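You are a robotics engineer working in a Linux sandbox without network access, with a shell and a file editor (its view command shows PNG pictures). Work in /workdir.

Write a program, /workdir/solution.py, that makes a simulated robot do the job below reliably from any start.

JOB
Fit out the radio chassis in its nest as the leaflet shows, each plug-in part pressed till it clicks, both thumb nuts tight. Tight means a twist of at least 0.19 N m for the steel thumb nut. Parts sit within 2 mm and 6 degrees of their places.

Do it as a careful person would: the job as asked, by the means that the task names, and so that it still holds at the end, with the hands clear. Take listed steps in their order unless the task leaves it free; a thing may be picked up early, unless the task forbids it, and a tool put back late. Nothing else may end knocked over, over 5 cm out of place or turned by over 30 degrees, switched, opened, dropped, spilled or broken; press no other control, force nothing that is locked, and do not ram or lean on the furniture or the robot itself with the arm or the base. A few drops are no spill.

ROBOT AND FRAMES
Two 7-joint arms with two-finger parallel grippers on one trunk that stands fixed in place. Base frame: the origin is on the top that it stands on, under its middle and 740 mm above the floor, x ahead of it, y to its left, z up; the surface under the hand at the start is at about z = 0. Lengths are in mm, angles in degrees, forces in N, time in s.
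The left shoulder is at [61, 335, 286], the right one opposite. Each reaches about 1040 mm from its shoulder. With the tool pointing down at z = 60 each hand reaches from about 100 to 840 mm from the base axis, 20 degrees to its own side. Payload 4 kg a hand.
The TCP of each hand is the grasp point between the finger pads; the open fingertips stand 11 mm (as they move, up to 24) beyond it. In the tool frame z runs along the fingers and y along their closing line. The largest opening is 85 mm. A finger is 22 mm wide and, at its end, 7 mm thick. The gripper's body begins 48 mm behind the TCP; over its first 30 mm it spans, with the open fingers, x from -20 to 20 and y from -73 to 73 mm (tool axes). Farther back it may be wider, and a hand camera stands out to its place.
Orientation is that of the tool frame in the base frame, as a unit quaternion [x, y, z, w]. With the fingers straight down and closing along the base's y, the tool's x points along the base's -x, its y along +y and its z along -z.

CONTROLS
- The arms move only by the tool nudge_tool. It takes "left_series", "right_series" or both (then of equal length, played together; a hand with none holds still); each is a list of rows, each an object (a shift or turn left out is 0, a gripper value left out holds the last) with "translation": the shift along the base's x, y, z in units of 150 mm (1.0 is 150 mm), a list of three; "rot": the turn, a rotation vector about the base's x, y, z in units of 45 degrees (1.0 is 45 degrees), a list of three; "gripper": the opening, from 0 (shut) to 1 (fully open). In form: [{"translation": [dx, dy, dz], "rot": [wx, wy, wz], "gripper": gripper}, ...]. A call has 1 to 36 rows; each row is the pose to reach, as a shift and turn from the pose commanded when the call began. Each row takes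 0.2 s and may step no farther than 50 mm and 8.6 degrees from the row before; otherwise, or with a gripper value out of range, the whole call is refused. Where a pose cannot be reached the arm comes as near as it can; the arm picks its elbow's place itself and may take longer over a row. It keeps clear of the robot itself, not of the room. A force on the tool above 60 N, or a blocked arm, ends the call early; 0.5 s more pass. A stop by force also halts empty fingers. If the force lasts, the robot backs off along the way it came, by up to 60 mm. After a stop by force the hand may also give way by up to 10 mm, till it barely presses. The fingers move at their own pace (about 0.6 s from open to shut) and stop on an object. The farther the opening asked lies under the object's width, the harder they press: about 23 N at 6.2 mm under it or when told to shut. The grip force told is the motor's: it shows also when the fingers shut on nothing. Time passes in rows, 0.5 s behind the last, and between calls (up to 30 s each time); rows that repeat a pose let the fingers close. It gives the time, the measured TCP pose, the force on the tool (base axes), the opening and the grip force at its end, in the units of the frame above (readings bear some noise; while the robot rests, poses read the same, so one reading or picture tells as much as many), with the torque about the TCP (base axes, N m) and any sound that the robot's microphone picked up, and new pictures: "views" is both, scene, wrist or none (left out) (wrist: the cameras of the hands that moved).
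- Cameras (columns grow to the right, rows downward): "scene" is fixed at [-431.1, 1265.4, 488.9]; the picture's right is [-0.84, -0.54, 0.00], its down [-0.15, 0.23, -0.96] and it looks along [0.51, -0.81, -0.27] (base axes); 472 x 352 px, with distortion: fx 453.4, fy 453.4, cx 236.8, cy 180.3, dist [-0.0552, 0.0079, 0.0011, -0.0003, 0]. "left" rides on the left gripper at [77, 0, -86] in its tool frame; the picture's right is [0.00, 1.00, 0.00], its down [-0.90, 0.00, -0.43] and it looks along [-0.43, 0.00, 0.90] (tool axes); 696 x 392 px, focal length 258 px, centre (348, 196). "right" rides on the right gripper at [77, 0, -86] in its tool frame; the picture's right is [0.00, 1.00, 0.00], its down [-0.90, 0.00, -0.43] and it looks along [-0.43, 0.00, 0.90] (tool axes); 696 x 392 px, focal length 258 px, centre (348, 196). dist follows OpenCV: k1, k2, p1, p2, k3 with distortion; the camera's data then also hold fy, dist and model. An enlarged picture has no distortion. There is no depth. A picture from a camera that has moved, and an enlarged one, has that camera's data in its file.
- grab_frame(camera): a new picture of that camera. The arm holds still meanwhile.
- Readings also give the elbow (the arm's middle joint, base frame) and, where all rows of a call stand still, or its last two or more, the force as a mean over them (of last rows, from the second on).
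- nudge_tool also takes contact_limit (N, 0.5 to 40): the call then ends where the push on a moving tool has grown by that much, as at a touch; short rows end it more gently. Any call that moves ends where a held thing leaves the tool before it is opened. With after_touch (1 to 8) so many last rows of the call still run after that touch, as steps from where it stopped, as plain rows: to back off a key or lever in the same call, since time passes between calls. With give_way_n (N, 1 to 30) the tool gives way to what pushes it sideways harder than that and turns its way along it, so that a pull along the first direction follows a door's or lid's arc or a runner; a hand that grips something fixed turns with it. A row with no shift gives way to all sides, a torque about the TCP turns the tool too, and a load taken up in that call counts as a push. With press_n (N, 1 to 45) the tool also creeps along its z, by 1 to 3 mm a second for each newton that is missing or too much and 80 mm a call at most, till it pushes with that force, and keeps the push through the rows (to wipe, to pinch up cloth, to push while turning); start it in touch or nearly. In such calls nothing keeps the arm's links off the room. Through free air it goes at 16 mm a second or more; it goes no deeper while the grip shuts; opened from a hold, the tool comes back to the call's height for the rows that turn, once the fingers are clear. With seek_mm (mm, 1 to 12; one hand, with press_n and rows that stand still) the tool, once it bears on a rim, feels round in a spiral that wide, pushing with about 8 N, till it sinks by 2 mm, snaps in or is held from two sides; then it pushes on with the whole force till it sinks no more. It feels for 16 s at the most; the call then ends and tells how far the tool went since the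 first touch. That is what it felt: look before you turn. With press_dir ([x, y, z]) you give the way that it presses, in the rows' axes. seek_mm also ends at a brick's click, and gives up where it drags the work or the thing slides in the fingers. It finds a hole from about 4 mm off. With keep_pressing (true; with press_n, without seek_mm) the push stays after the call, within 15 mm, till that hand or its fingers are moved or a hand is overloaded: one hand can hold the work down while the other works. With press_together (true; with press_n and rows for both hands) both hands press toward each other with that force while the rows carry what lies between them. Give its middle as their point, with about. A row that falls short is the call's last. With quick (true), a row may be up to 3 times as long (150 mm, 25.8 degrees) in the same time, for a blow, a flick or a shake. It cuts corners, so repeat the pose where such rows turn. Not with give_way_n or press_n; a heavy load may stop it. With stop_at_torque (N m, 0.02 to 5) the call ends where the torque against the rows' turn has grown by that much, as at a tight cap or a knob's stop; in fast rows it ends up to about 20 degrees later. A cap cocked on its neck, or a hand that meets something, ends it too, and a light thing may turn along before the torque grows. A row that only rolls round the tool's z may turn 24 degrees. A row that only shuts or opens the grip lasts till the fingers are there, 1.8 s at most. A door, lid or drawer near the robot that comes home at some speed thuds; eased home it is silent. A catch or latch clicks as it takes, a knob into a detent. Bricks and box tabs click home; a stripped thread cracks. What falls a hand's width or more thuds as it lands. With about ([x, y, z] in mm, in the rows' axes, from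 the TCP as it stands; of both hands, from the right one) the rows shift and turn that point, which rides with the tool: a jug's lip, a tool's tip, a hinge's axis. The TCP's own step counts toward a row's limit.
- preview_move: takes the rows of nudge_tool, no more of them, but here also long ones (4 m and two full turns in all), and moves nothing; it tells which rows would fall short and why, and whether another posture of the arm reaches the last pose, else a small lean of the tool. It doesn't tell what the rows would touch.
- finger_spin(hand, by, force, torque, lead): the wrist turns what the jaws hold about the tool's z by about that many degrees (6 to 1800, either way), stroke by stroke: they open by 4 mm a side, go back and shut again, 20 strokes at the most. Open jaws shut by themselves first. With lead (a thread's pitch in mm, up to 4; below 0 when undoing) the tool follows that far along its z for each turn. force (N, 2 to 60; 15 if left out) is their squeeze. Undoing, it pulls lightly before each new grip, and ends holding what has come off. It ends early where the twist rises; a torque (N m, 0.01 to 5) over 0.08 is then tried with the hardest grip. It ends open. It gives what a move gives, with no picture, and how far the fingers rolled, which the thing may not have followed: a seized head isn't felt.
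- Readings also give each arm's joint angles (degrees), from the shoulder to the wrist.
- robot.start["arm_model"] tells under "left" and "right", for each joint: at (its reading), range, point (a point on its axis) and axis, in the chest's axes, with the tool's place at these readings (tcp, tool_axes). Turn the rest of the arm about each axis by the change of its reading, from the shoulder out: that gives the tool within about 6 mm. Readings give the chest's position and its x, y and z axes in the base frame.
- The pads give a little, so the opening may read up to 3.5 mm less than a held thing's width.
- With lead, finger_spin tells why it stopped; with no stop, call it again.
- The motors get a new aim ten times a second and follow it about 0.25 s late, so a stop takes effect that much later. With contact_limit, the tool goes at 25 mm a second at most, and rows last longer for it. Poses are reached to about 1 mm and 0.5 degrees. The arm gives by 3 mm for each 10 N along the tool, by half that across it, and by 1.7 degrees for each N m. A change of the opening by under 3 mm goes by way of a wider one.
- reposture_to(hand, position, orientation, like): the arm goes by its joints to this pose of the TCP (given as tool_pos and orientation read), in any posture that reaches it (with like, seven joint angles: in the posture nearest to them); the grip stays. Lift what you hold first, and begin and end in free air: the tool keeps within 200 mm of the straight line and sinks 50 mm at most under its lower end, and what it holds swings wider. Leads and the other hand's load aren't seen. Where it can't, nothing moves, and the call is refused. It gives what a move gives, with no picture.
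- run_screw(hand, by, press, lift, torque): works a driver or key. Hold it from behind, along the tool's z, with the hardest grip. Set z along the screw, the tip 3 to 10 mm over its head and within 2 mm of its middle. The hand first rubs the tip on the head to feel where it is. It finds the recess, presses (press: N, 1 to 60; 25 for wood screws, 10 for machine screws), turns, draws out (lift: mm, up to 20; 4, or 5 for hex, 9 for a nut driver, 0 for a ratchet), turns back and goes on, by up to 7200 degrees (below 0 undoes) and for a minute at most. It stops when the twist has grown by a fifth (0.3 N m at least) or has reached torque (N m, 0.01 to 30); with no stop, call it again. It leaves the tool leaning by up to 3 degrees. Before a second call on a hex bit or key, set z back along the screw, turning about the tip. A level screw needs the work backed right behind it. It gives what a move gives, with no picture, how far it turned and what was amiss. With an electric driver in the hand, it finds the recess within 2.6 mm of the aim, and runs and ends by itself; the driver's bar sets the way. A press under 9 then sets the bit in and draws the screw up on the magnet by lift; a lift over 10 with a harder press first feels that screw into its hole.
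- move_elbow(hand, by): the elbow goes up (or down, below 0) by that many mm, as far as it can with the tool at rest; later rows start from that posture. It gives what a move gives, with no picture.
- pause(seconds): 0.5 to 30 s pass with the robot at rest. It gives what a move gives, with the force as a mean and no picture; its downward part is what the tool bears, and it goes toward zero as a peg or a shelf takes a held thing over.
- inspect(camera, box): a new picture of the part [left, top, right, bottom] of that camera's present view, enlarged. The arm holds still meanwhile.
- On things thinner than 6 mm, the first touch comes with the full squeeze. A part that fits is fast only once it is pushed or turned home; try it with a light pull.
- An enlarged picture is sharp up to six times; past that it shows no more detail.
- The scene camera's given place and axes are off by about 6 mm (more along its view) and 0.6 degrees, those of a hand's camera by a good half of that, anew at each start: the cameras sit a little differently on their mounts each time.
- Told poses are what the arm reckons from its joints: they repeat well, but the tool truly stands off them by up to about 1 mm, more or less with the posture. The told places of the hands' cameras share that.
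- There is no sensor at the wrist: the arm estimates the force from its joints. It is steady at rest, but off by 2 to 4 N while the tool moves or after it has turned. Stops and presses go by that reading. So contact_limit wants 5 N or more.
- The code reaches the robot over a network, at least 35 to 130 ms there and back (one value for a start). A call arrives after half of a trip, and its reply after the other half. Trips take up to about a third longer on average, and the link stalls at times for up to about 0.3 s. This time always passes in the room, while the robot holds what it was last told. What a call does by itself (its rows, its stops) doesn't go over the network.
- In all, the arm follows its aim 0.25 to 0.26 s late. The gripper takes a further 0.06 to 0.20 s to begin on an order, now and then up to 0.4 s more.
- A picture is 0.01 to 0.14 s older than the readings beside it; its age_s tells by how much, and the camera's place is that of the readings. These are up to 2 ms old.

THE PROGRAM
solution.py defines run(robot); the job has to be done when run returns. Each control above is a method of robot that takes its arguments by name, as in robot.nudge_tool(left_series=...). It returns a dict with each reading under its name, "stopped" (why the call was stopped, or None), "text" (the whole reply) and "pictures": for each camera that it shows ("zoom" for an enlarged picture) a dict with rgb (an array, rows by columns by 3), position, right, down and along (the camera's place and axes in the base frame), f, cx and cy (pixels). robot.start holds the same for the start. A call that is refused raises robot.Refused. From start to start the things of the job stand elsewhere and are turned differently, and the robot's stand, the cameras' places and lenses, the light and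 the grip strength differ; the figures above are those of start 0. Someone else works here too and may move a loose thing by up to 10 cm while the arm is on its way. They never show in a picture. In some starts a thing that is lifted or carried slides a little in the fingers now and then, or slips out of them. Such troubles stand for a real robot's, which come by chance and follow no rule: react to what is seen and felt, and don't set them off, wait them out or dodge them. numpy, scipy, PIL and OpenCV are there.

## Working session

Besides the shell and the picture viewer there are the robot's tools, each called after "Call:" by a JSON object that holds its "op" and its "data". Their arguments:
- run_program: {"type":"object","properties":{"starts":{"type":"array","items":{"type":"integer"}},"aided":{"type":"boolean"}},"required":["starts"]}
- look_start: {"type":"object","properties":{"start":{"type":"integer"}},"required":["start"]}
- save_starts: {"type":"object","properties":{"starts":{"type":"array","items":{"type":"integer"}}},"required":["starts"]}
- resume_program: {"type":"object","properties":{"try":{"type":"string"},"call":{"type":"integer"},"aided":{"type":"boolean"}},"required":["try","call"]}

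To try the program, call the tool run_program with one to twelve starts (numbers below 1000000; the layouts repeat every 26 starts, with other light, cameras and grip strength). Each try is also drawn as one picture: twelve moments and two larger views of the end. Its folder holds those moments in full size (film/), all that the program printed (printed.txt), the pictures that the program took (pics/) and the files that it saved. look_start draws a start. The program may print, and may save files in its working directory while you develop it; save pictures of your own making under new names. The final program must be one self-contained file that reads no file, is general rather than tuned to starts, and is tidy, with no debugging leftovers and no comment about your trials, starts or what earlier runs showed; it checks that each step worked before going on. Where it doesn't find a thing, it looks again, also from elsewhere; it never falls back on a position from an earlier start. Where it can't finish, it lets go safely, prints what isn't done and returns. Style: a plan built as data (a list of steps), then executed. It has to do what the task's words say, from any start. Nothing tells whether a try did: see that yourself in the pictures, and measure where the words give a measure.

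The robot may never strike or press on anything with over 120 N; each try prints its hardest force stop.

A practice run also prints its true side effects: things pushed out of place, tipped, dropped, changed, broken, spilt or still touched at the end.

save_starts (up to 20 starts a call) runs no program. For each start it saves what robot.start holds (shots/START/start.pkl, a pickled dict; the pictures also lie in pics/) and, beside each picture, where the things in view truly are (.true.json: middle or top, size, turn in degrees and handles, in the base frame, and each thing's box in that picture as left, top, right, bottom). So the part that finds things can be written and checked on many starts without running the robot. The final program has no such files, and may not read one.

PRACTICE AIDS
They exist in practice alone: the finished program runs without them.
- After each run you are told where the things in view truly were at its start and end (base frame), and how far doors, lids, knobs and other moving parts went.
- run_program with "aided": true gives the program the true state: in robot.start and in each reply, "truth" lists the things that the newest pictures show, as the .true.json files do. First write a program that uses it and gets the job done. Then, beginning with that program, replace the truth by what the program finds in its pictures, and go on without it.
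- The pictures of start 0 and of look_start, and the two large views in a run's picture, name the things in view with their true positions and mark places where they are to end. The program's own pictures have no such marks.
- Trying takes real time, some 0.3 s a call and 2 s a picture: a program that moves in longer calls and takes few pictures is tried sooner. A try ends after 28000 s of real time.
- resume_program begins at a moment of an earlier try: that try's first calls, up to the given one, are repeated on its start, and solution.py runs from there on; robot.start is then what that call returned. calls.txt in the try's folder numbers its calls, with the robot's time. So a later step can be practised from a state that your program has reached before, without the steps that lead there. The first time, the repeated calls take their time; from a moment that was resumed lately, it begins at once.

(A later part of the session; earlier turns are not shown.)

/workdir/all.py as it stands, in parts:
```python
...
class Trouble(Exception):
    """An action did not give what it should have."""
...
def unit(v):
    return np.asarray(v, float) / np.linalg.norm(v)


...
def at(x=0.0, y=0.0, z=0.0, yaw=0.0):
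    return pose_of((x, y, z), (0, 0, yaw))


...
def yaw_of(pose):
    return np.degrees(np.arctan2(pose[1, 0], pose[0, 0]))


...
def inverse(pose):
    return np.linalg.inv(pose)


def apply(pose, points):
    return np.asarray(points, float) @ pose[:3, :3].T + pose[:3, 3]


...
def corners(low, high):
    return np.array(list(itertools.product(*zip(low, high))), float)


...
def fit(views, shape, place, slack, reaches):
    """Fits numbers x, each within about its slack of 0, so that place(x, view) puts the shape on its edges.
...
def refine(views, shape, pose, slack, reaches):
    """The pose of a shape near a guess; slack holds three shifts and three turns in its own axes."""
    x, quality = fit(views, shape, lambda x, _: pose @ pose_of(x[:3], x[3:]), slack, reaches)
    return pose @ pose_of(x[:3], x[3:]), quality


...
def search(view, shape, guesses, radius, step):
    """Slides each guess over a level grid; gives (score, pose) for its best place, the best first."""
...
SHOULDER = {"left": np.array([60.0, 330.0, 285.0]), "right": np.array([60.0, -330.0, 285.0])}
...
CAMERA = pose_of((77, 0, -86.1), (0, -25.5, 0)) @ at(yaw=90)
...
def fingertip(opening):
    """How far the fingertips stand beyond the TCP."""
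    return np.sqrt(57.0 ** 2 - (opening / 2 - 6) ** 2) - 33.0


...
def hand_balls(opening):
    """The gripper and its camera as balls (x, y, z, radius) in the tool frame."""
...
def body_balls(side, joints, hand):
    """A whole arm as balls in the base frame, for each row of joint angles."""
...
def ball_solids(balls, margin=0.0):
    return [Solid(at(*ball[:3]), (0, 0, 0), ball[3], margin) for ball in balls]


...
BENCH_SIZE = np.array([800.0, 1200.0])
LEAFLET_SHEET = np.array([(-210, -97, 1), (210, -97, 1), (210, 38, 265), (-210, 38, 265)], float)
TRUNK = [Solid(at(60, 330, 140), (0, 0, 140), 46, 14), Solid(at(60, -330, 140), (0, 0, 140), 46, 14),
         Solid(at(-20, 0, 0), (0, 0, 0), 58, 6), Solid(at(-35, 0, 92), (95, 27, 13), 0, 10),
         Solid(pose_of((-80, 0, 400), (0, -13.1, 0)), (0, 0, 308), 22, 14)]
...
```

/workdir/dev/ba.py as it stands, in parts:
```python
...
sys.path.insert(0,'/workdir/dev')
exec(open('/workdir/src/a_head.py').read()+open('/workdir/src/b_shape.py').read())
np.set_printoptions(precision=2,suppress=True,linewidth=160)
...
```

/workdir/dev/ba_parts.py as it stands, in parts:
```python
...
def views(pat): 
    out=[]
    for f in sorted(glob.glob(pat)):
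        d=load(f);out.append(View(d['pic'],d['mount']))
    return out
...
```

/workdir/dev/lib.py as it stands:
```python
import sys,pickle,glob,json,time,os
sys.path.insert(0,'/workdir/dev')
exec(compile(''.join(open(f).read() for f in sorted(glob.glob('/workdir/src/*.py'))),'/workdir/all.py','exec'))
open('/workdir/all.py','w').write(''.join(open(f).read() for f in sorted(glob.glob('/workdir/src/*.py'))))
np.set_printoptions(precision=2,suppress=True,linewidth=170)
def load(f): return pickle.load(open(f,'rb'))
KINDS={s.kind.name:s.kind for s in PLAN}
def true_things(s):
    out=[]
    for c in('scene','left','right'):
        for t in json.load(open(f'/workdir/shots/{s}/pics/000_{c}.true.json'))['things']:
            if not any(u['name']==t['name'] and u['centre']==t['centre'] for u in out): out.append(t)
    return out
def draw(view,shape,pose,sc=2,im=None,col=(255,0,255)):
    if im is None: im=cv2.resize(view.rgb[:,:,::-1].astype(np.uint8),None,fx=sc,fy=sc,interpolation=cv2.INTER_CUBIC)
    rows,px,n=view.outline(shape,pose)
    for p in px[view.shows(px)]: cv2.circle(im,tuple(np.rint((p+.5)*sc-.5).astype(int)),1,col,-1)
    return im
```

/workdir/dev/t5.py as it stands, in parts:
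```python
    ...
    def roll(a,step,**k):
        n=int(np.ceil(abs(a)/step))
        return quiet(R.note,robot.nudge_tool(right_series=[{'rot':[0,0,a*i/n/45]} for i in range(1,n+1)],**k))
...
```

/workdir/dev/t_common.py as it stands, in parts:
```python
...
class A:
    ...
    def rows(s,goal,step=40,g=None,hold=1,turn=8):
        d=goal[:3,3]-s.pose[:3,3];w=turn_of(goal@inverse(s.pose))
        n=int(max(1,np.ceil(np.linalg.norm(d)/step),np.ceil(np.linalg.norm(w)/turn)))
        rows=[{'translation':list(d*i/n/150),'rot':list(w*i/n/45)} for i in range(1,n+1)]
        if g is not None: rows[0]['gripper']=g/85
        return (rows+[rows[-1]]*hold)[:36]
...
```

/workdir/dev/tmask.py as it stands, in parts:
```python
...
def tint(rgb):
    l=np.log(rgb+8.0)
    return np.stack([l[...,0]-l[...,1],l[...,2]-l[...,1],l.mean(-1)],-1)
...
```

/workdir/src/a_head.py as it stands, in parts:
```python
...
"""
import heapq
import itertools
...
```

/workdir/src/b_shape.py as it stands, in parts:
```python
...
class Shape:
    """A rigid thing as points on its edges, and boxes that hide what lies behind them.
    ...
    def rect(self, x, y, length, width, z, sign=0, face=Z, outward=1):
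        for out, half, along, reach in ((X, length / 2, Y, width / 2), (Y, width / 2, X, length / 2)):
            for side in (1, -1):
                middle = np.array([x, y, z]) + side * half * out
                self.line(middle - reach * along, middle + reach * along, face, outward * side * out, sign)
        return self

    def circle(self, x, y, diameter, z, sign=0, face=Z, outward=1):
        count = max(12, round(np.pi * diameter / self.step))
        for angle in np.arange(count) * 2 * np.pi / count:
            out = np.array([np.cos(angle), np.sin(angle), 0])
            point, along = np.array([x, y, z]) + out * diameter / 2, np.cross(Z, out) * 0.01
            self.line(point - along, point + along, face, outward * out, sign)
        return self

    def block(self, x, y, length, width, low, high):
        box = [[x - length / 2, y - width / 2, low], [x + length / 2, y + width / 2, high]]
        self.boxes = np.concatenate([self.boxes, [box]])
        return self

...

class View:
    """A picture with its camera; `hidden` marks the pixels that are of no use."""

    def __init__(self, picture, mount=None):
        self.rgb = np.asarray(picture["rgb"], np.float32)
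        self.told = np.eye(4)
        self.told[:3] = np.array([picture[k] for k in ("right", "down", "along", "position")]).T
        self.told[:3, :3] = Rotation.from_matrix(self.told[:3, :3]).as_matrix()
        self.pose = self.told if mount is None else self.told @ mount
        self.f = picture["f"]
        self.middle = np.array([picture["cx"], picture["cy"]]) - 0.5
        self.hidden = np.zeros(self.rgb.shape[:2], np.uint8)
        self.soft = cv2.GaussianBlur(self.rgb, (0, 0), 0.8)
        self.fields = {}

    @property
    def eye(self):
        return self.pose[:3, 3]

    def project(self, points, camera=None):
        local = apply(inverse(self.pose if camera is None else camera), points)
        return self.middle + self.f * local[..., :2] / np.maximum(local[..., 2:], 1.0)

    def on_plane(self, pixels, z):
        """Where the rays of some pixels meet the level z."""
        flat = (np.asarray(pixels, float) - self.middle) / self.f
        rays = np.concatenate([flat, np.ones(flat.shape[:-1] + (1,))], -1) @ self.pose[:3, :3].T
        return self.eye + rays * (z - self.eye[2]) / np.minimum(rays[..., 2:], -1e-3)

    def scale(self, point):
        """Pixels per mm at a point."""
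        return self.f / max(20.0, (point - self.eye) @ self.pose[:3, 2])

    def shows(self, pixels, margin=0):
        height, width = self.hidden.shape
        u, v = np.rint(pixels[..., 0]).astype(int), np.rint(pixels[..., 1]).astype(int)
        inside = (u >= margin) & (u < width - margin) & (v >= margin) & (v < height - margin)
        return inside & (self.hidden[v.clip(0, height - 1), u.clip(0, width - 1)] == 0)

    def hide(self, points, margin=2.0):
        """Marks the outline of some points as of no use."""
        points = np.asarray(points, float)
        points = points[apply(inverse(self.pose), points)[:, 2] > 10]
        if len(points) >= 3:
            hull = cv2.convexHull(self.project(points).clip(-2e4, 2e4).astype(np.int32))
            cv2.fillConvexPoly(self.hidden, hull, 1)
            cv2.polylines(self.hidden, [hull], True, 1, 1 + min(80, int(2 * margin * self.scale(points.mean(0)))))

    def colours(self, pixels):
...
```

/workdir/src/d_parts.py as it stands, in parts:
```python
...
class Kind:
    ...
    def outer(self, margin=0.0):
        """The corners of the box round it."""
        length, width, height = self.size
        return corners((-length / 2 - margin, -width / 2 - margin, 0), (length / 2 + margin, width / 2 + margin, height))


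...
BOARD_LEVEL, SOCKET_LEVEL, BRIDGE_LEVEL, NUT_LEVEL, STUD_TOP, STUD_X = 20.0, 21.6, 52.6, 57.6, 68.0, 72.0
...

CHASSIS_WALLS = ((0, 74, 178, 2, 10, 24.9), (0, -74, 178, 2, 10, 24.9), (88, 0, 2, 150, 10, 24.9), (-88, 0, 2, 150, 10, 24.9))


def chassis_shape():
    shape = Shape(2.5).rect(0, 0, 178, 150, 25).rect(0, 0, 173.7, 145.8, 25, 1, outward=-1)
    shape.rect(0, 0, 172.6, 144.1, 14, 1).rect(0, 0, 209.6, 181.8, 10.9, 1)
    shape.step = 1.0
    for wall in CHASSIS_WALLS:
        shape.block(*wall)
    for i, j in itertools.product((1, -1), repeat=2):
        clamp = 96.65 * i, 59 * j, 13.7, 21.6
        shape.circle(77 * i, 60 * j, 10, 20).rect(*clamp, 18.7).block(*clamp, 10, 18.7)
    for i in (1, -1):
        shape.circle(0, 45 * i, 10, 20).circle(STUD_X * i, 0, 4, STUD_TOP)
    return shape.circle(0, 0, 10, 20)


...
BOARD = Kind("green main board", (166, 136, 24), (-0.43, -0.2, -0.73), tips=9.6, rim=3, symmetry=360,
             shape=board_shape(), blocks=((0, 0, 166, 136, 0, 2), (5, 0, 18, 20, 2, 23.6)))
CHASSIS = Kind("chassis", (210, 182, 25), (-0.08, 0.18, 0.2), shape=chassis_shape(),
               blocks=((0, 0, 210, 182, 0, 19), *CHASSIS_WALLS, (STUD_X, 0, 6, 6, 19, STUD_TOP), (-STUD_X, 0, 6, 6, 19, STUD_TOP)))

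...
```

```bash
cd /workdir; python3 - <<'E'
import re
p='src/d_parts.py';s=open(p).read()
s=s.replace('''CHASSIS_WALLS = ((0, 74, 178, 2, 10, 24.9), (0, -74, 178, 2, 10, 24.9), (88, 0, 2, 150, 10, 24.9), (-88, 0, 2, 150, 10, 24.9))
''','''CHASSIS_WALLS = [wall for s in (1, -1) for wall in ((0, 74 * s, 178, 2, 10, 24.9), (88 * s, 0, 2, 150, 10, 24.9))]
CLAMPS = [(96.65 * i, 59 * j, 13.7, 21.6, 10, 18.7) for i in (1, -1) for j in (1, -1)]
STUDS = [(STUD_X * s, 0, 6, 6, 14, STUD_TOP) for s in (1, -1)]
''')
s=s.replace('''    for wall in CHASSIS_WALLS:
        shape.block(*wall)
    for i, j in itertools.product((1, -1), repeat=2):
        clamp = 96.65 * i, 59 * j, 13.7, 21.6
        shape.circle(77 * i, 60 * j, 10, 20).rect(*clamp, 18.7).block(*clamp, 10, 18.7)
''','''    for wall, clamp in zip(CHASSIS_WALLS, CLAMPS):
        shape.block(*wall).block(*clamp).rect(*clamp[:4], clamp[5])
        shape.circle(*np.sign(clamp[:2]) * [77, 60], 10, 20)
''')
s=s.replace('''blocks=((0, 0, 210, 182, 0, 19), *CHASSIS_WALLS, (STUD_X, 0, 6, 6, 19, STUD_TOP), (-STUD_X, 0, 6, 6, 19, STUD_TOP)))''','''blocks=((0, 0, 210, 182, 0, 11), *CHASSIS_WALLS, *CLAMPS, *STUDS))''')
open(p,'w').write(s)
p='src/b_shape.py';s=open(p).read()
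s=s.replace('''        self.rgb = np.asarray(picture["rgb"], np.float32)
''','''        self.rgb = np.asarray(picture["rgb"], np.float32)
        if picture.get("dist") is not None:
            lens = [[picture["f"], 0, picture["cx"] - 0.5], [0, picture["fy"], picture["cy"] - 0.5], [0, 0, 1]]
            self.rgb = cv2.undistort(self.rgb, np.array(lens), np.array(picture["dist"], float))
''')
s=s.replace('''        self.fields = {}

    @property
''','''        self.fields = {}
        self.tints = self.bare = None

    def compare(self, bench):
        """Sets each pixel's tint against the bench's, and marks those that show bare bench."""
        self.tints = tint_of(self.soft) - np.float32(bench)
        alike = is_bare(self.tints) & (self.hidden == 0)
        if alike.mean() > 0.1:
            self.tints -= np.median(self.tints[alike][::7], 0)
        self.bare = is_bare(self.tints)
        return self

    def pixels(self):
        return np.stack(np.indices(self.hidden.shape)[::-1], -1)

    def read(self, layer, pixels):
        """The values of a layer of the picture at some pixels."""
        return layer[np.rint(pixels[..., 1]).astype(int).clip(0, len(layer) - 1),
                     np.rint(pixels[..., 0]).astype(int).clip(0, layer.shape[1] - 1)]

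    @property
''')
s=s.replace('''        height, width = self.hidden.shape
        u, v = np.rint(pixels[..., 0]).astype(int), np.rint(pixels[..., 1]).astype(int)
        inside = (u >= margin) & (u < width - margin) & (v >= margin) & (v < height - margin)
        return inside & (self.hidden[v.clip(0, height - 1), u.clip(0, width - 1)] == 0)

    def hide(self, points, margin=2.0):
        """Marks the outline of some points as of no use."""
        points = np.asarray(points, float)
        points = points[apply(inverse(self.pose), points)[:, 2] > 10]
        if len(points) >= 3:
            hull = cv2.convexHull(self.project(points).clip(-2e4, 2e4).astype(np.int32))
            cv2.fillConvexPoly(self.hidden, hull, 1)
            cv2.polylines(self.hidden, [hull], True, 1, 1 + min(80, int(2 * margin * self.scale(points.mean(0)))))
''','''        inside = ((pixels >= margin) & (pixels < np.array(self.hidden.shape[::-1]) - margin)).all(-1)
        return inside & (self.read(self.hidden, pixels) == 0)

    def cover(self, points, margin, layer=None):
        """A layer in which the outline of some points is filled, with a margin (mm) round it."""
        layer = np.zeros_like(self.hidden) if layer is None else layer
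        depths = (points - self.eye) @ self.pose[:3, 2]
        ahead, behind = depths > 10, depths <= 10
        shares = (depths[ahead, None] - 10) / (depths[ahead, None] - depths[behind])
        cuts = points[ahead, None] + shares[..., None] * (points[behind] - points[ahead, None])
        if ahead.any():
            hull = cv2.convexHull(np.rint(self.project(np.vstack([points[ahead], *cuts]))).astype(np.int32))
            cv2.fillConvexPoly(layer, hull, 1)
            cv2.polylines(layer, [hull], True, 1, 1 + min(80, int(2 * margin * self.f / depths[ahead].max())))
        return layer

    def hide(self, points, margin=2.0):
        self.cover(points, margin, self.hidden)
''')
s=s.replace('''class View:
''','''def tint_of(rgb):
    """A colour as red against green, blue against green and brightness, all in logarithms."""
    logs = np.log(rgb + 8.0)
    return np.stack([logs[..., 0] - logs[..., 1], logs[..., 2] - logs[..., 1], logs.mean(-1)], -1)


def is_bare(tints):
    return (np.hypot(1.5 * tints[..., 0], tints[..., 1]) < 0.085) & (tints[..., 2] > -0.8) & (tints[..., 2] < 0.5)


class View:
''')
open(p,'w').write(s)
E
cat > src/g_sight.py <<'E'


# ---------------------------------------------------------------- finding things in pictures

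def bench_tint(view):
    """The commonest warm colour on the surface in front of the robot."""
    places = view.on_plane(view.pixels()[::3, ::3], 0)
    tints = tint_of(view.soft[::3, ::3])[(abs(places[..., 0] - 280) < 280) & (abs(places[..., 1]) < 620)]
    tints = tints[(tints[:, 2] > 4.2) & (abs(tints[:, 1] + 0.33) < 0.23) & (abs(tints[:, 0] - 0.11) < 0.19)]
    if not len(tints):
        raise Trouble("the bench is not in view")
    groups = [np.linalg.norm(tints[:, :2] - tint[:2], axis=1) < 0.045 for tint in tints[::1 + len(tints) // 200]]
    return np.median(tints[max(groups, key=np.sum)], 0)


def bench_evidence(view, points):
    """1 where a point shows as bare bench, -1 where it shows as something else, 0 where it does not show."""
    pixels = view.project(points)
    return np.where(view.shows(pixels) & ((points - view.eye) @ view.pose[:3, 2] > 50), view.read(view.bare, pixels) * 2 - 1, 0)


def find_bench(views):
    """The bench's pose: the rectangle of its size that holds the most of its colour."""
    line = np.arange(-1100, 1101, 10.0)
    grid = np.stack(np.meshgrid(line + 250, line, [0.0], indexing="ij"), -1)[:, :, 0]
    evidence = np.array([bench_evidence(view, grid) for view in views])
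    bare = cv2.morphologyEx((evidence.max(0) > 0).astype(np.uint8), cv2.MORPH_OPEN, np.ones((3, 3)))
    worth = np.where(bare, 1, -0.5 * evidence.any(0)).astype(np.float32)
    found = []
    for yaw in np.arange(-80, 80.1, 0.5):
        turned = cv2.warpAffine(worth, cv2.getRotationMatrix2D((110, 110), -yaw, 1), worth.shape)
        sums = cv2.boxFilter(turned, -1, (BENCH_SIZE[::-1] // 10 + 1).astype(int), normalize=False, borderType=cv2.BORDER_CONSTANT)
        found.append((sums.max(), yaw, *line[list(np.unravel_index(sums.argmax(), sums.shape))]))
    _, yaw, x, y = max(found)
    return at(250, 0, 0, yaw) @ at(x, y)


def on_bench(bench, points, inset=0.0):
    return (np.abs(apply(inverse(bench), points)[..., :2]) < BENCH_SIZE / 2 - inset).all(-1)


def leaflet_shape():
    shape, face = Shape(8.0), unit((0, -264, 135))
    for a, b in zip(LEAFLET_SHEET, np.roll(LEAFLET_SHEET, 1, 0)):
        shape.line(a, b, face, unit((a + b) / 2 - LEAFLET_SHEET.mean(0)))
    return shape


LEAFLET = leaflet_shape()


def find_leaflet(views, bench):
    """The leaflet's pose: where a sheet that faces the robot hides bench in all views."""
    shares = np.array([(a, b) for a in np.linspace(0, 1, 15) for b in np.linspace(0, 1, 9)])
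    sheet = LEAFLET_SHEET[0] + shares @ (LEAFLET_SHEET[[1, 3]] - LEAFLET_SHEET[0])
    guesses = [bench @ at(*guess) for guess in itertools.product(range(180, 321, 10), range(-300, 301, 12), [0], range(-110, -69, 4))]
    points, score = np.array([apply(guess, sheet) for guess in guesses]), 0
    for view in views:
        evidence, behind = bench_evidence(view, points), view.on_plane(view.project(points), 0)
        score = score + np.where(evidence > 0, -2, -evidence * on_bench(bench, behind, 15)).sum(1)
    return refine(views, LEAFLET, guesses[score.argmax()], (12, 12, 0.1, 0.1, 0.1, 3), (16, 10, 6))[0]


def resemblance(tints, kind):
    """How like a kind's colour each tint is, from 0 to 1."""
    spread = np.r_[0.06 + 0.2 * np.abs(kind.tint[:2]).max() * np.array([0.8, 1.2]), 0.4]
    return np.exp(-0.5 * (((tints - np.float32(kind.tint)) / np.float32(spread)) ** 2).sum(-1))


def top_points(kind, pose):
    """Points spread over the upper face of a thing."""
    x, y, length, width, low, high = kind.blocks[0]
    half = np.array([length, width, high - low]) / 2
    up = np.abs(pose[2, :3]).argmax()
    lines = [np.linspace(-0.7, 0.7, 9) * half[k] if k != up else [np.sign(pose[2, k]) * half[k]] for k in range(3)]
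    return apply(pose @ at(x, y, (low + high) / 2), list(itertools.product(*lines)))


def filled(view, kind, pose):
    """The share of a thing's top that shows in its colour, or None if too little of it shows."""
    pixels = view.project(top_points(kind, pose))
    pixels = pixels[view.shows(pixels)]
    if len(pixels) > 40:
        return ((resemblance(view.read(view.tints, pixels), kind) > 0.1) & ~view.read(view.bare, pixels)).mean()


def apartness(view, kind, pose):
    """The share of bare bench in a narrow ring round a thing."""
    points = apply(pose, kind.outer() if kind.symmetry > 30 else np.vstack(
        [apply(at(yaw=yaw), kind.outer() * [0.71, 0.71, 1]) for yaw in range(0, 90, 15)]))
    ring = (view.cover(points, 5) > view.cover(points, 2)) & (view.hidden == 0)
    return view.bare[ring].mean() if ring.any() else 0.0


def settle(view, kind, pose, reach):
    """The exact pose of a thing that rests near a guess, and how well its edges fit there."""
    reaches = [r for r in (8, 5, 3, 2, 1.4, 1, 0.6, 0.4) if 0.8 / view.scale(pose[:3, 3]) <= r <= reach] or [reach]
    if kind is BOARD:
        return refine([view], kind.shape, pose, (5, 5, 6, 4, 4, 3), reaches)
    slack = (4, 4, 0.01 if kind.symmetry == 30 else min(8, 400 / kind.size[0]))
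    middle = at(*pose[:3, 3])
    x, quality = fit([view], kind.shape, lambda x, _: middle @ at(x[0], x[1], 0, x[2]) @ inverse(middle) @ pose, slack, reaches)
    return middle @ at(x[0], x[1], 0, x[2]) @ inverse(middle) @ pose, quality


def recognise(view, kind, blob):
    """The best (score, pose) for a thing of that kind within a blob, given as a layer of the picture."""
    length, width, height = kind.size
    pixels = np.argwhere(blob & ~view.bare & (view.hidden == 0))[::3, ::-1]
    alike = pixels[resemblance(view.read(view.tints, pixels), kind) > 0.15]
    if not len(alike):
        return 0.0, None
    places = view.on_plane(alike, 0.8 * height)
    middle = np.median(places, 0)
    area = 3 / view.scale(middle) ** 2
    if len(alike) * area < 0.2 * length * width or len(pixels) * area > 12 * (length + height) * (width + height):
        return 0.0, None
    step = np.clip(length / 40, 1.5, 4)
    radius = np.clip(np.percentile(np.linalg.norm(places - middle, axis=1), 95) - length / 4, 5 * step, 12 * step)
    yaws = [0] if kind.symmetry == 30 else np.arange(0, kind.symmetry, min(10, np.degrees(2.5 * step / length)))
    guesses = [at(*middle[:2], 6 if kind is BOARD else 0, yaw) for yaw in yaws]
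    results = []
    for _, guess in search(view, kind.shape, guesses, radius, step)[:4]:
        pose, quality = settle(view, kind, guess, 2 * step)
        results.append((quality * (filled(view, kind, pose) or 0) * apartness(view, kind, pose), pose))
    return max(results, key=lambda result: result[0])


def bench_layer(view, bench):
    """The part of the picture that lies within the bench's edges."""
    bare = view.bare & (view.hidden == 0) & on_bench(bench, view.on_plane(view.pixels(), 0), -10)
    bare = cv2.morphologyEx(bare.astype(np.uint8), cv2.MORPH_OPEN, np.ones((5, 5)))
    layer = np.zeros_like(bare)
    if bare.any():
        cv2.fillConvexPoly(layer, cv2.convexHull(cv2.findNonZero(bare)), 1)
    return cv2.erode(layer, np.ones((5, 5))) > 0


def blobs(view, within):
    """Layers for the patches that are not bare bench, the largest first."""
    odd = cv2.morphologyEx((within & ~view.bare & (view.hidden == 0)).astype(np.uint8), cv2.MORPH_OPEN, np.ones((2, 2)))
    count, labels, stats, middles = cv2.connectedComponentsWithStats(cv2.morphologyEx(odd, cv2.MORPH_CLOSE, np.ones((3, 3))))
    areas = {k: stats[k, cv2.CC_STAT_AREA] / view.scale(view.on_plane(middles[k], 10)) ** 2 for k in range(1, count)}
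    return [labels == k for k in sorted(areas, key=areas.get, reverse=True) if areas[k] > 60]
E
cat > dev/l1.py <<'E'
from lib import *
def start_views(st):
    vs=[]
    for c,p in st['pictures'].items():
        v=View(p)
        for side in SHOULDER:
            b=body_balls(side,st[side+'_joint angles'],hand_balls(85))[0]
            for sol in ball_solids(b[:8] if side==c else b): v.hide(sol.points(),4)
            if side==c:
                tool=v.told@inverse(CAMERA);w=85;t=fingertip(w)
                for k in(1,-1):
                    v.hide(apply(tool,corners((-11.5,k*(w/2+.5),t-40),(11.5,k*(w/2+9),t))),.5)
                    v.hide(apply(tool,corners((-20,k*(w/2-3),t-75),(20,k*(w/2+32),t-38))),1)
                    v.hide(apply(tool,corners((-20,k*10,-90),(20,k*(w/2+25),-55))),1)
        for sol in TRUNK: v.hide(sol.points(),4)
        vs.append(v.compare(bench_tint(v)))
    return vs
if __name__=='__main__':
  ims=[];out={}
  for s in list(range(30))+[52,53]:
    st=load(f'/workdir/shots/{s}/start.pkl');t0=time.time();vs=start_views(st)
    B=find_bench(vs);L=find_leaflet(vs,B);out[s]=B,L
    lf=[t for t in true_things(s) if t['name']=='leaflet']
    print(s,B[:2,3],round(yaw_of(B),1),'leaflet',L[:2,3],round(yaw_of(L),1),lf and (L[:2,3]-lf[0]['centre'][:2],round(yaw_of(L)-lf[0]['yaw'],1)),round(time.time()-t0,1))
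    if s in(0,4,14,25):
        row=[]
        for v in vs:
            im=draw(v,LEAFLET,L,1);im[v.hidden>0]=im[v.hidden>0]*.5+[100,0,0];row.append(cv2.resize(im,(400 if im.shape[1]<500 else 530,298)))
        ims.append(np.hstack(row))
  cv2.imwrite('/workdir/pics/m.png',np.vstack(ims));pickle.dump(out,open('rooms.pkl','wb'))
E
cd dev; python3 l1.py
```

```text
0 [340. 160.] 0.0 leaflet [611.77 197.93] -93.3 (array([ 1.77, -8.07]), np.float64(0.7)) 1.8
1 [360. 160.] 0.0 leaflet [601.93 222.39] -95.8 [] 1.3
2 [340. 130.] 0.0 leaflet [615.67 190.61] -93.3 [] 1.7
3 [290. 100.] 0.0 leaflet [586.91 171.21] -92.3 (array([28.91, -7.79]), np.float64(-6.3)) 1.9
4 [ 240. -140.] 0.0 leaflet [ 529.44 -138.44] -97.8 [] 1.8
5 [280. 110.] 0.0 leaflet [579.9  194.95] -97.0 [] 1.8
6 [340. 140.] 0.0 leaflet [626.09 165.93] -93.0 (array([13.09, -3.07]), np.float64(2.0)) 1.7
7 [350. 160.] 0.0 leaflet [636.41 281.99] -90.3 [] 1.6
8 [350. 150.] 0.0 leaflet [620.01 209.31] -91.0 (array([21.01, 19.31]), np.float64(-1.0)) 1.7
9 [ 250. -140.] 0.0 leaflet [ 519.8  -196.16] -102.2 (array([ 29.8 , -15.16]), np.float64(-5.2)) 1.4
10 [240.  20.] 0.0 leaflet [540.65  29.99] -99.0 [] 1.7
11 [353.89 147.33] -1.5 leaflet [661.32  73.19] -91.2 [] 1.4
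12 [260. -40.] 0.0 leaflet [535.09  17.24] -92.5 [] 1.4
13 [340. 170.] 0.0 leaflet [632.47 123.09] -85.8 [] 1.4
14 [ 264.14 -212.13] 45.0 leaflet [508.6  -37.31] -41.3 [] 1.4
15 [334.16 157.85] -1.5 leaflet [619.41 125.22] -95.1 [] 1.5
16 [ 330.36 -147.11] 46.0 leaflet [547.22  46.84] -44.1 [] 1.2
17 [340. 150.] 0.0 leaflet [574.58 158.15] -90.4 [] 1.4
18 [340. 170.] 0.0 leaflet [614.58 155.08] -88.9 (array([4.58, 6.08]), np.float64(2.1)) 1.5
19 [346.3  142.57] 1.5 leaflet [594.42 116.48] -92.4 (array([11.42,  2.48]), np.float64(-2.4)) 1.3
20 [340. 160.] 0.0 leaflet [658.59 160.05] -94.0 (array([35.59, -4.95]), np.float64(-4.0)) 1.6
21 [240.  70.] 0.0 leaflet [507.74  70.31] -90.1 (array([11.74, -4.69]), np.float64(1.9)) 1.6
22 [300. 110.] 0.0 leaflet [568.83  44.59] -88.7 (array([24.83, -4.41]), np.float64(2.3)) 1.4
23 [283.13 119.17] -1.5 leaflet [559.2 151.2] -96.3 [] 1.6
24 [340. 150.] 0.0 leaflet [628.62 213.7 ] -90.4 [] 1.3
25 [240. -30.] 0.0 leaflet [521.79  -3.88] -102.5 (array([23.79, 17.12]), np.float64(-4.5)) 1.3
26 [350. 170.] 0.0 leaflet [626.45 215.63] -97.5 [] 1.4
27 [360. 160.] 0.0 leaflet [585.64 234.08] -89.1 [] 1.7
28 [340. 170.] 0.0 leaflet [617.49 185.3 ] -93.2 [] 1.8
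29 [290. 120.] 0.0 leaflet [567.99 176.67] -85.9 (array([ 9.99, -2.33]), np.float64(0.1)) 1.9
52 [360. 150.] 0.0 leaflet [625.82 205.33] -94.5 [] 1.9
53 [340. 170.] 0.0 leaflet [580.12 228.99] -94.3 [] 1.7
```

View /workdir/pics/m.png

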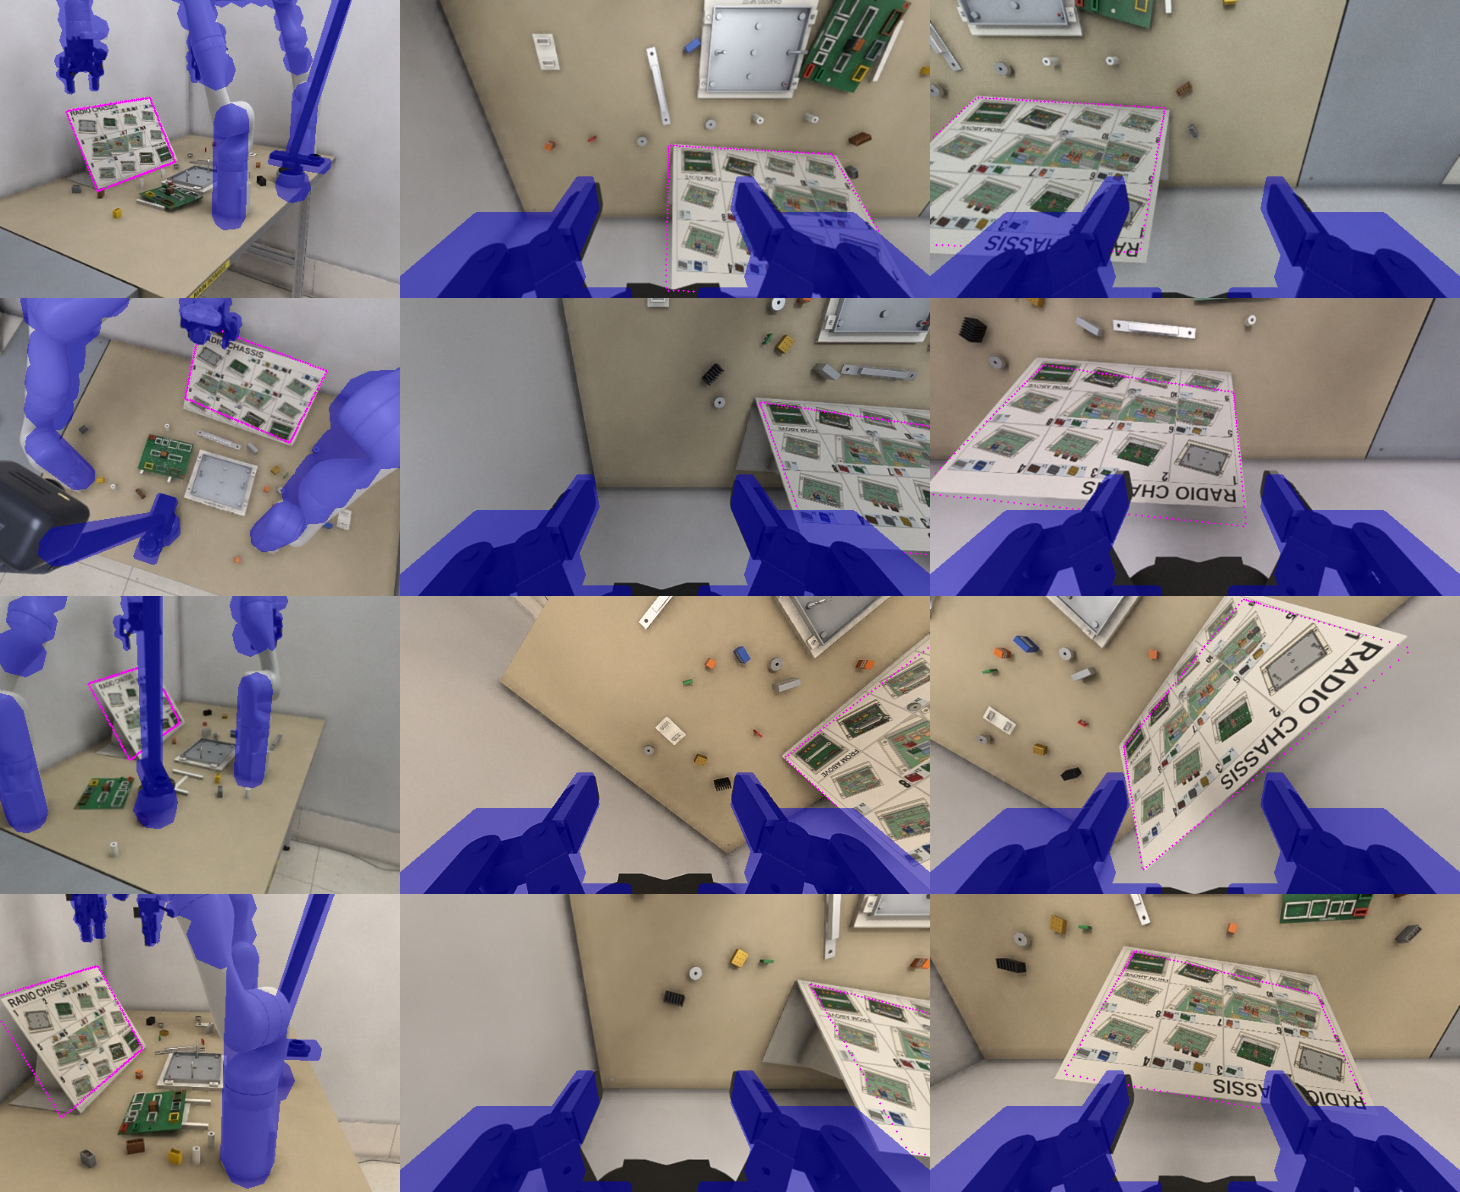

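```bash
cd /workdir/dev; cat > l2.py <<'E'
from l1 import *
ims=[]
for s in(3,4,20,25):
    st=load(f'/workdir/shots/{s}/start.pkl');vs=start_views(st);row=[]
    for v in vs:
        im=v.rgb[:,:,::-1].astype(np.uint8).copy();im[v.bare]=im[v.bare]*.5+[0,0,120];row.append(cv2.resize(im,(330 if im.shape[1]<500 else 440,248)))
    ims.append(np.hstack(row))
    lf=[t for t in true_things(s) if t['name']=='leaflet']
    if lf:
        L=at(*lf[0]['centre'][:2],0,lf[0]['yaw'])
        for v in vs:
            px=v.project(apply(L,np.linspace((-190,-95,5),(190,-95,5),20)));ok=v.shows(px)
            if ok.any(): print(s,np.median(v.read(v.tints,px[ok]),0))
cv2.imwrite('/workdir/pics/m.png',np.vstack(ims))
E
python3 l2.py
```

```text
3 [-0.05  0.11  0.15]
3 [-0.03  0.07  0.04]
3 [-0.04  0.11  0.14]
20 [ 0.    0.   -0.25]
20 [-0.05  0.12  0.16]
20 [-0.    0.01 -0.22]
25 [-0.04  0.11  0.14]
25 [-0.04  0.11  0.28]
25 [-0.05  0.12  0.23]
```

View /workdir/pics/m.png

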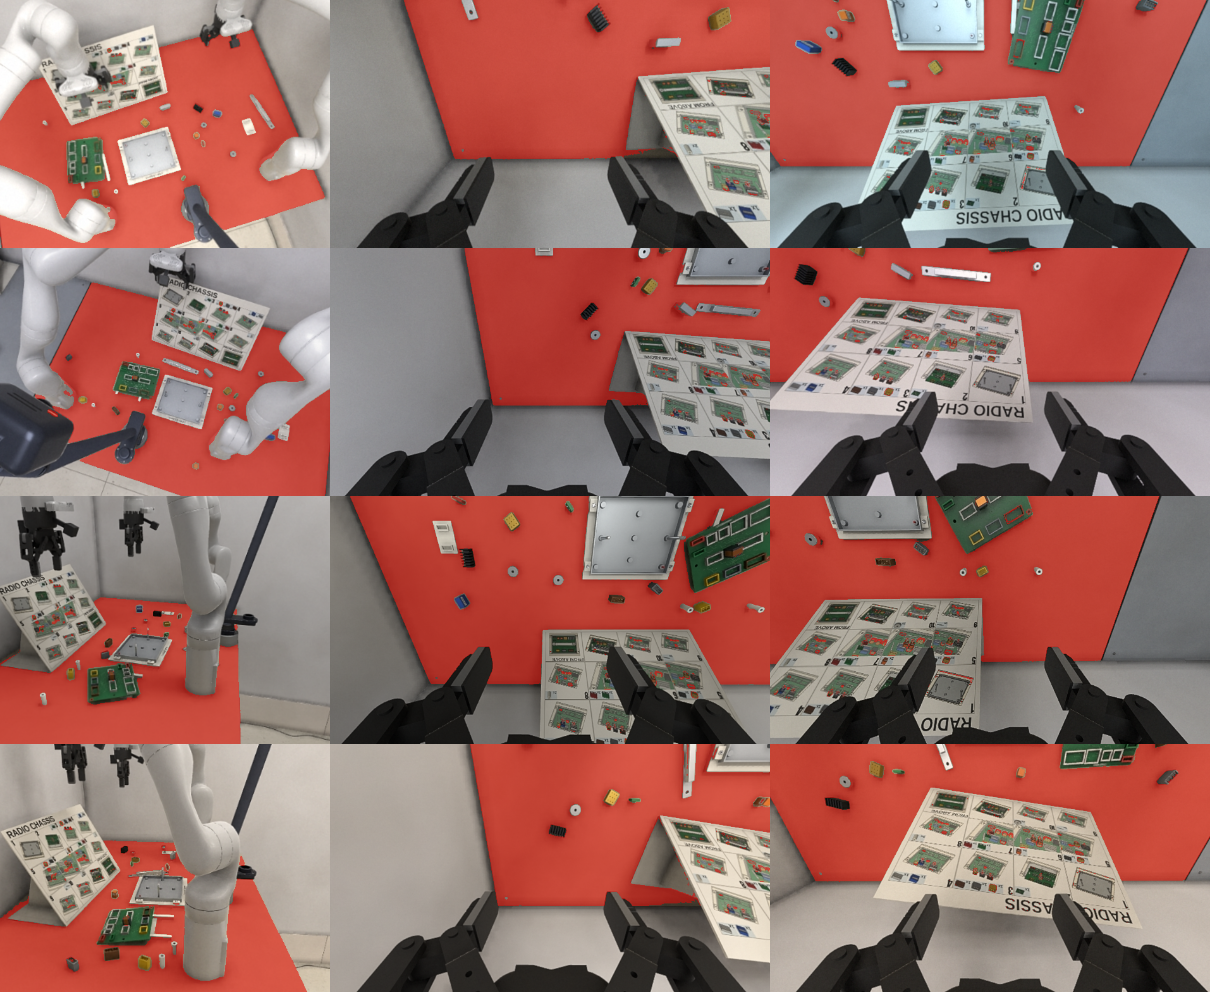

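```bash
cd /workdir; python3 - <<'E'
p='src/g_sight.py';s=open(p).read()
a=s.index('def find_leaflet');b=s.index('def resemblance')
s=s[:a]+'''def find_leaflet(views, bench):
    """The leaflet's pose: where a sheet that faces the robot has bare bench just outside its edges alone."""
    edge, out = LEAFLET.rows[::2, :3], LEAFLET.rows[::2, 9:12]
    rings = np.stack([np.maximum(edge + 12 * out, [-999, -999, 0]) - 6 * Y, edge - 8 * out, edge - 30 * out])
    guesses = [bench @ at(*guess) for guess in itertools.product(range(180, 321, 8), range(-300, 301, 10), [0], range(-108, -71, 3))]
    points = np.array([apply(guess, rings) for guess in guesses])
    score = sum((bench_evidence(view, points) > 0).sum(2) @ [1, -1, -1] for view in views)
    return refine(views, LEAFLET, guesses[score.argmax()], (6, 6, 0.1, 0.1, 0.1, 2), (8, 5))[0]


'''+s[b:]
open(p,'w').write(s)
E
cd dev; python3 l1.py | grep array
```

```text
0 [340. 160.] 0.0 leaflet [615.19 199.46] -95.8 (array([ 5.19, -6.54]), np.float64(-1.8)) 3.1
3 [290. 100.] 0.0 leaflet [558.94 177.04] -86.3 (array([ 0.94, -1.96]), np.float64(-0.3)) 2.6
6 [340. 140.] 0.0 leaflet [615.93 168.27] -95.3 (array([ 2.93, -0.73]), np.float64(-0.3)) 2.6
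8 [350. 150.] 0.0 leaflet [611.22 190.04] -89.8 (array([12.22,  0.04]), np.float64(0.2)) 2.8
9 [ 250. -140.] 0.0 leaflet [ 495.11 -189.14] -96.3 (array([ 5.11, -8.14]), np.float64(0.7)) 2.6
18 [340. 170.] 0.0 leaflet [609.6  155.34] -89.9 (array([-0.4 ,  6.34]), np.float64(1.1)) 2.6
19 [346.3  142.57] 1.5 leaflet [584.28 112.02] -88.7 (array([ 1.28, -1.98]), np.float64(1.3)) 2.5
20 [340. 160.] 0.0 leaflet [630.01 170.47] -89.3 (array([7.01, 5.47]), np.float64(0.7)) 2.8
21 [240.  70.] 0.0 leaflet [500.06  70.2 ] -89.6 (array([ 4.06, -4.8 ]), np.float64(2.4)) 2.6
22 [300. 110.] 0.0 leaflet [552.65  50.62] -93.1 (array([8.65, 1.62]), np.float64(-2.1)) 2.6
25 [240. -30.] 0.0 leaflet [500.75 -17.4 ] -95.7 (array([2.75, 3.6 ]), np.float64(2.3)) 2.0
29 [290. 120.] 0.0 leaflet [558.42 180.98] -87.1 (array([0.42, 1.98]), np.float64(-1.1)) 2.0
```

View /workdir/pics/m.png

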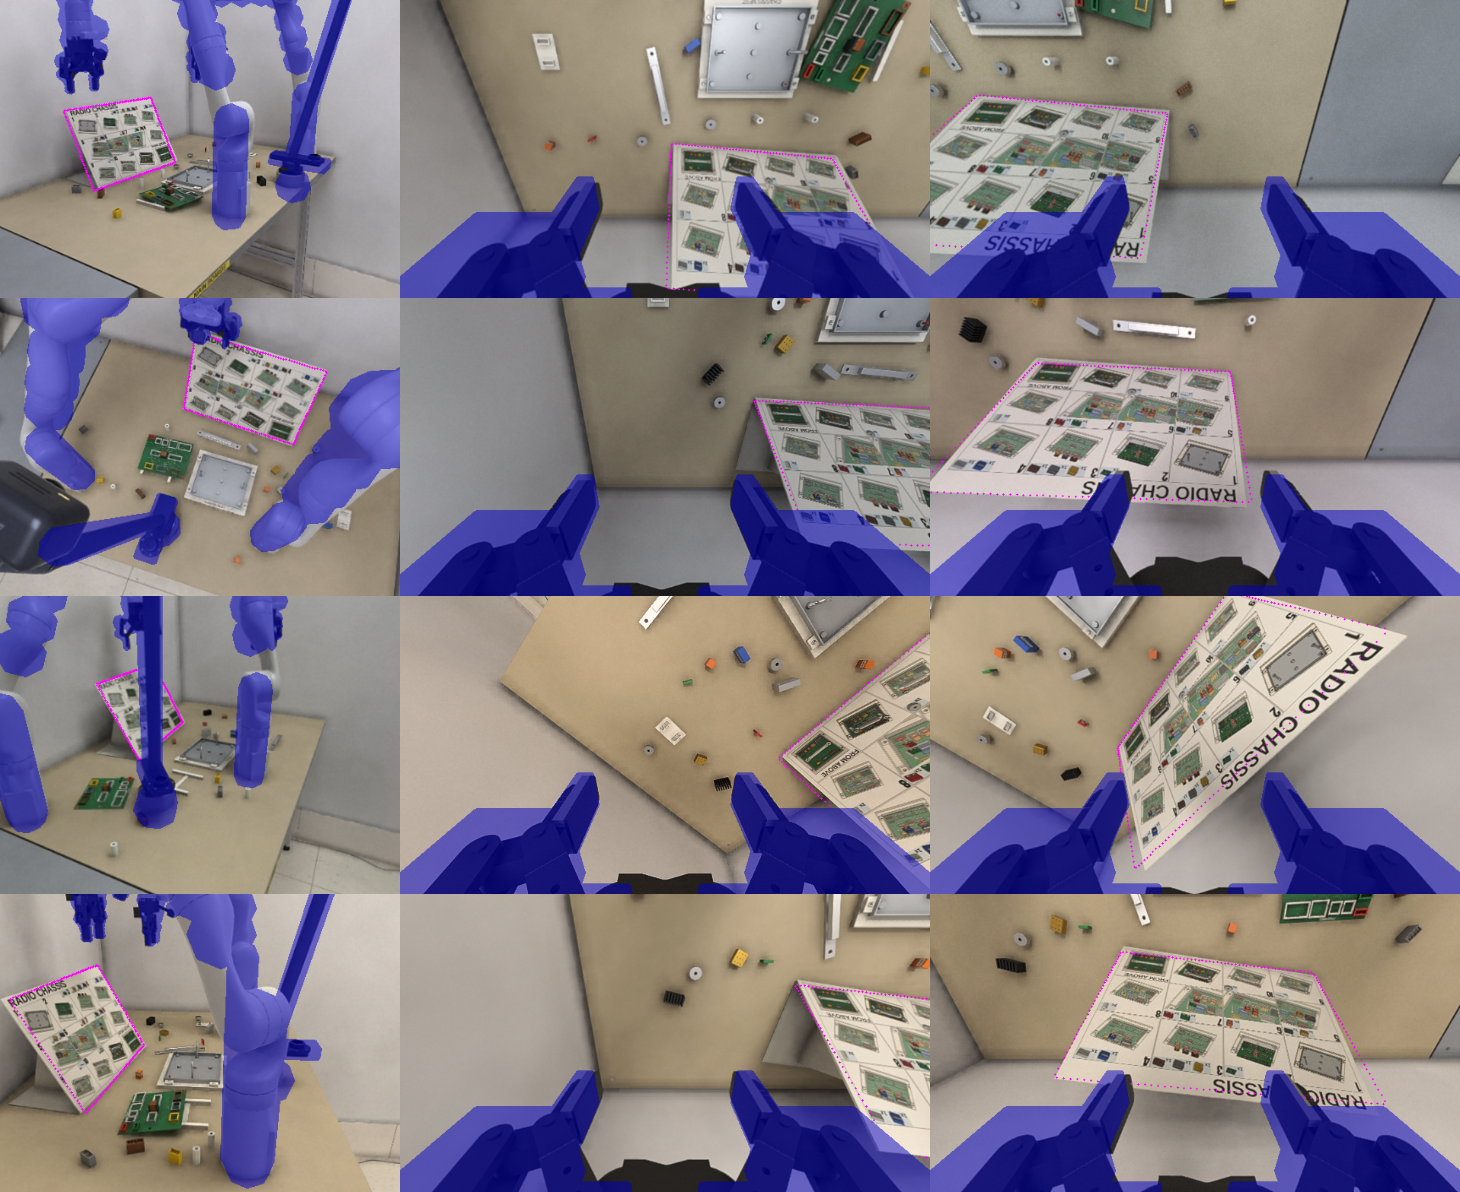

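```bash
cd /workdir; python3 - <<'E'
p='src/b_shape.py';s=open(p).read()
s=s.replace('''    def pixels(self):''','''    def silhouette(self):
        """This view with bare bench light and all else dark."""
        plain = copy.copy(self)
        plain.soft = cv2.GaussianBlur(np.repeat(self.bare[..., None] * np.float32(100), 3, 2), (0, 0), 1.0)
        return plain

    def pixels(self):''')
open(p,'w').write(s)
p='src/a_head.py';s=open(p).read()
s=s.replace('import heapq','import copy\nimport heapq')
open(p,'w').write(s)
p='src/g_sight.py';s=open(p).read()
s=s.replace("unit((a + b) / 2 - LEAFLET_SHEET.mean(0)))","unit((a + b) / 2 - LEAFLET_SHEET.mean(0)), -1)")
s=s.replace("    return refine(views, LEAFLET, guesses[score.argmax()], (6, 6, 0.1, 0.1, 0.1, 2), (8, 5))[0]\n",'''    return guesses[score.argmax()]


def true_up(views, shape, pose):
    """The pose of the bench or the leaflet, fitted to the borders of the bare bench."""
    return refine([view.silhouette() for view in views], shape, pose, (10, 10, 0.01, 0.01, 0.01, 2), (24, 16, 10, 6))[0]
''')
s=s.replace("LEAFLET = leaflet_shape()","LEAFLET, BENCH = leaflet_shape(), Shape(16.0).rect(0, 0, *BENCH_SIZE, 0, 1)")
open(p,'w').write(s)
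p='dev/l1.py';s=open(p).read()
s=s.replace("B=find_bench(vs);L=find_leaflet(vs,B)","B=true_up(vs,BENCH,find_bench(vs));L=true_up(vs,LEAFLET,find_leaflet(vs,B))").replace("im=draw(v,LEAFLET,L,1);","im=draw(v,BENCH,B,1,draw(v,LEAFLET,L,1));")
open(p,'w').write(s)
E
cd dev; python3 l1.py | sed 's/np.float64//'
```

```text
0 [343.2  162.92] -0.1 leaflet [611.68 204.89] -94.5 (array([ 1.68, -1.11]), (-0.5)) 2.2
1 [352.22 158.78] 0.2 leaflet [562.5  225.96] -89.6 [] 2.0
2 [336.41 118.23] -0.1 leaflet [609.32 189.86] -95.6 [] 1.9
3 [295.7  106.73] 0.3 leaflet [559.19 175.03] -85.7 (array([ 1.19, -3.97]), (0.3)) 2.1
4 [ 241.54 -143.5 ] 0.6 leaflet [ 503.13 -141.41] -93.4 [] 2.1
5 [276.67 119.82] 0.7 leaflet [555.01 188.26] -93.5 [] 2.0
6 [339.92 160.15] -0.2 leaflet [616.92 168.48] -94.7 (array([ 3.92, -0.52]), (0.3)) 2.0
7 [345.32 163.81] -0.5 leaflet [615.33 273.06] -89.4 [] 2.1
8 [345.92 154.64] 0.5 leaflet [601.86 192.02] -89.7 (array([2.86, 2.02]), (0.3)) 2.2
9 [ 245.56 -144.29] -0.3 leaflet [ 487.63 -186.88] -95.2 (array([-2.37, -5.88]), (1.8)) 2.0
10 [229.33  12.48] -0.3 leaflet [517.12  31.48] -94.5 [] 2.0
11 [348.24 146.75] -1.1 leaflet [625.02  80.58] -88.0 [] 2.2
12 [257.62 -45.45] 0.1 leaflet [517.19  16.81] -91.4 [] 2.4
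13 [339.22 171.64] -0.1 leaflet [605.62 117.01] -89.6 [] 2.0
14 [ 264.02 -214.79] 44.7 leaflet [497.63 -55.68] -38.8 [] 2.0
15 [346.61 152.88] -0.3 leaflet [608.67 126.83] -97.0 [] 2.1
16 [ 338.61 -129.08] 45.5 leaflet [540.02  37.97] -49.3 [] 2.0
17 [340.56 152.7 ] -0.1 leaflet [574.01 158.21] -90.4 [] 2.1
18 [331.19 170.78] -0.4 leaflet [609.46 154.98] -90.5 (array([-0.54,  5.98]), (0.5)) 2.2
19 [341.75 155.44] 0.6 leaflet [584.23 114.79] -89.6 (array([1.23, 0.79]), (0.4)) 2.2
20 [348.58 157.03] -0.0 leaflet [629.76 166.17] -89.2 (array([6.76, 1.17]), (0.8)) 2.1
21 [233.24  75.4 ] -0.3 leaflet [497.63  75.95] -91.3 (array([1.63, 0.95]), (0.7)) 3.0
22 [294.08 103.76] -0.3 leaflet [545.61  44.16] -90.7 (array([ 1.61, -4.84]), (0.3)) 3.4
23 [276.65 122.13] -1.3 leaflet [556.97 149.02] -96.4 [] 2.6
24 [349.83 156.31] -0.2 leaflet [614.04 210.71] -89.5 [] 2.4
25 [249.56 -30.13] -0.5 leaflet [500.66 -12.72] -98.5 (array([2.66, 8.28]), (-0.5)) 2.5
26 [353.12 167.83] 0.3 leaflet [615.07 206.91] -94.3 [] 2.1
27 [356.1  153.17] 0.1 leaflet [560.4  224.34] -89.4 [] 2.4
28 [342.72 164.45] 0.2 leaflet [608.61 188.53] -95.6 [] 2.1
29 [294.   113.39] -0.1 leaflet [555.64 177.94] -85.7 (array([-2.36, -1.06]), (0.3)) 2.0
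52 [357.76 149.45] 0.1 leaflet [609.16 207.97] -94.2 [] 2.1
53 [333.22 162.58] -0.4 leaflet [558.39 220.42] -89.2 [] 2.2
```

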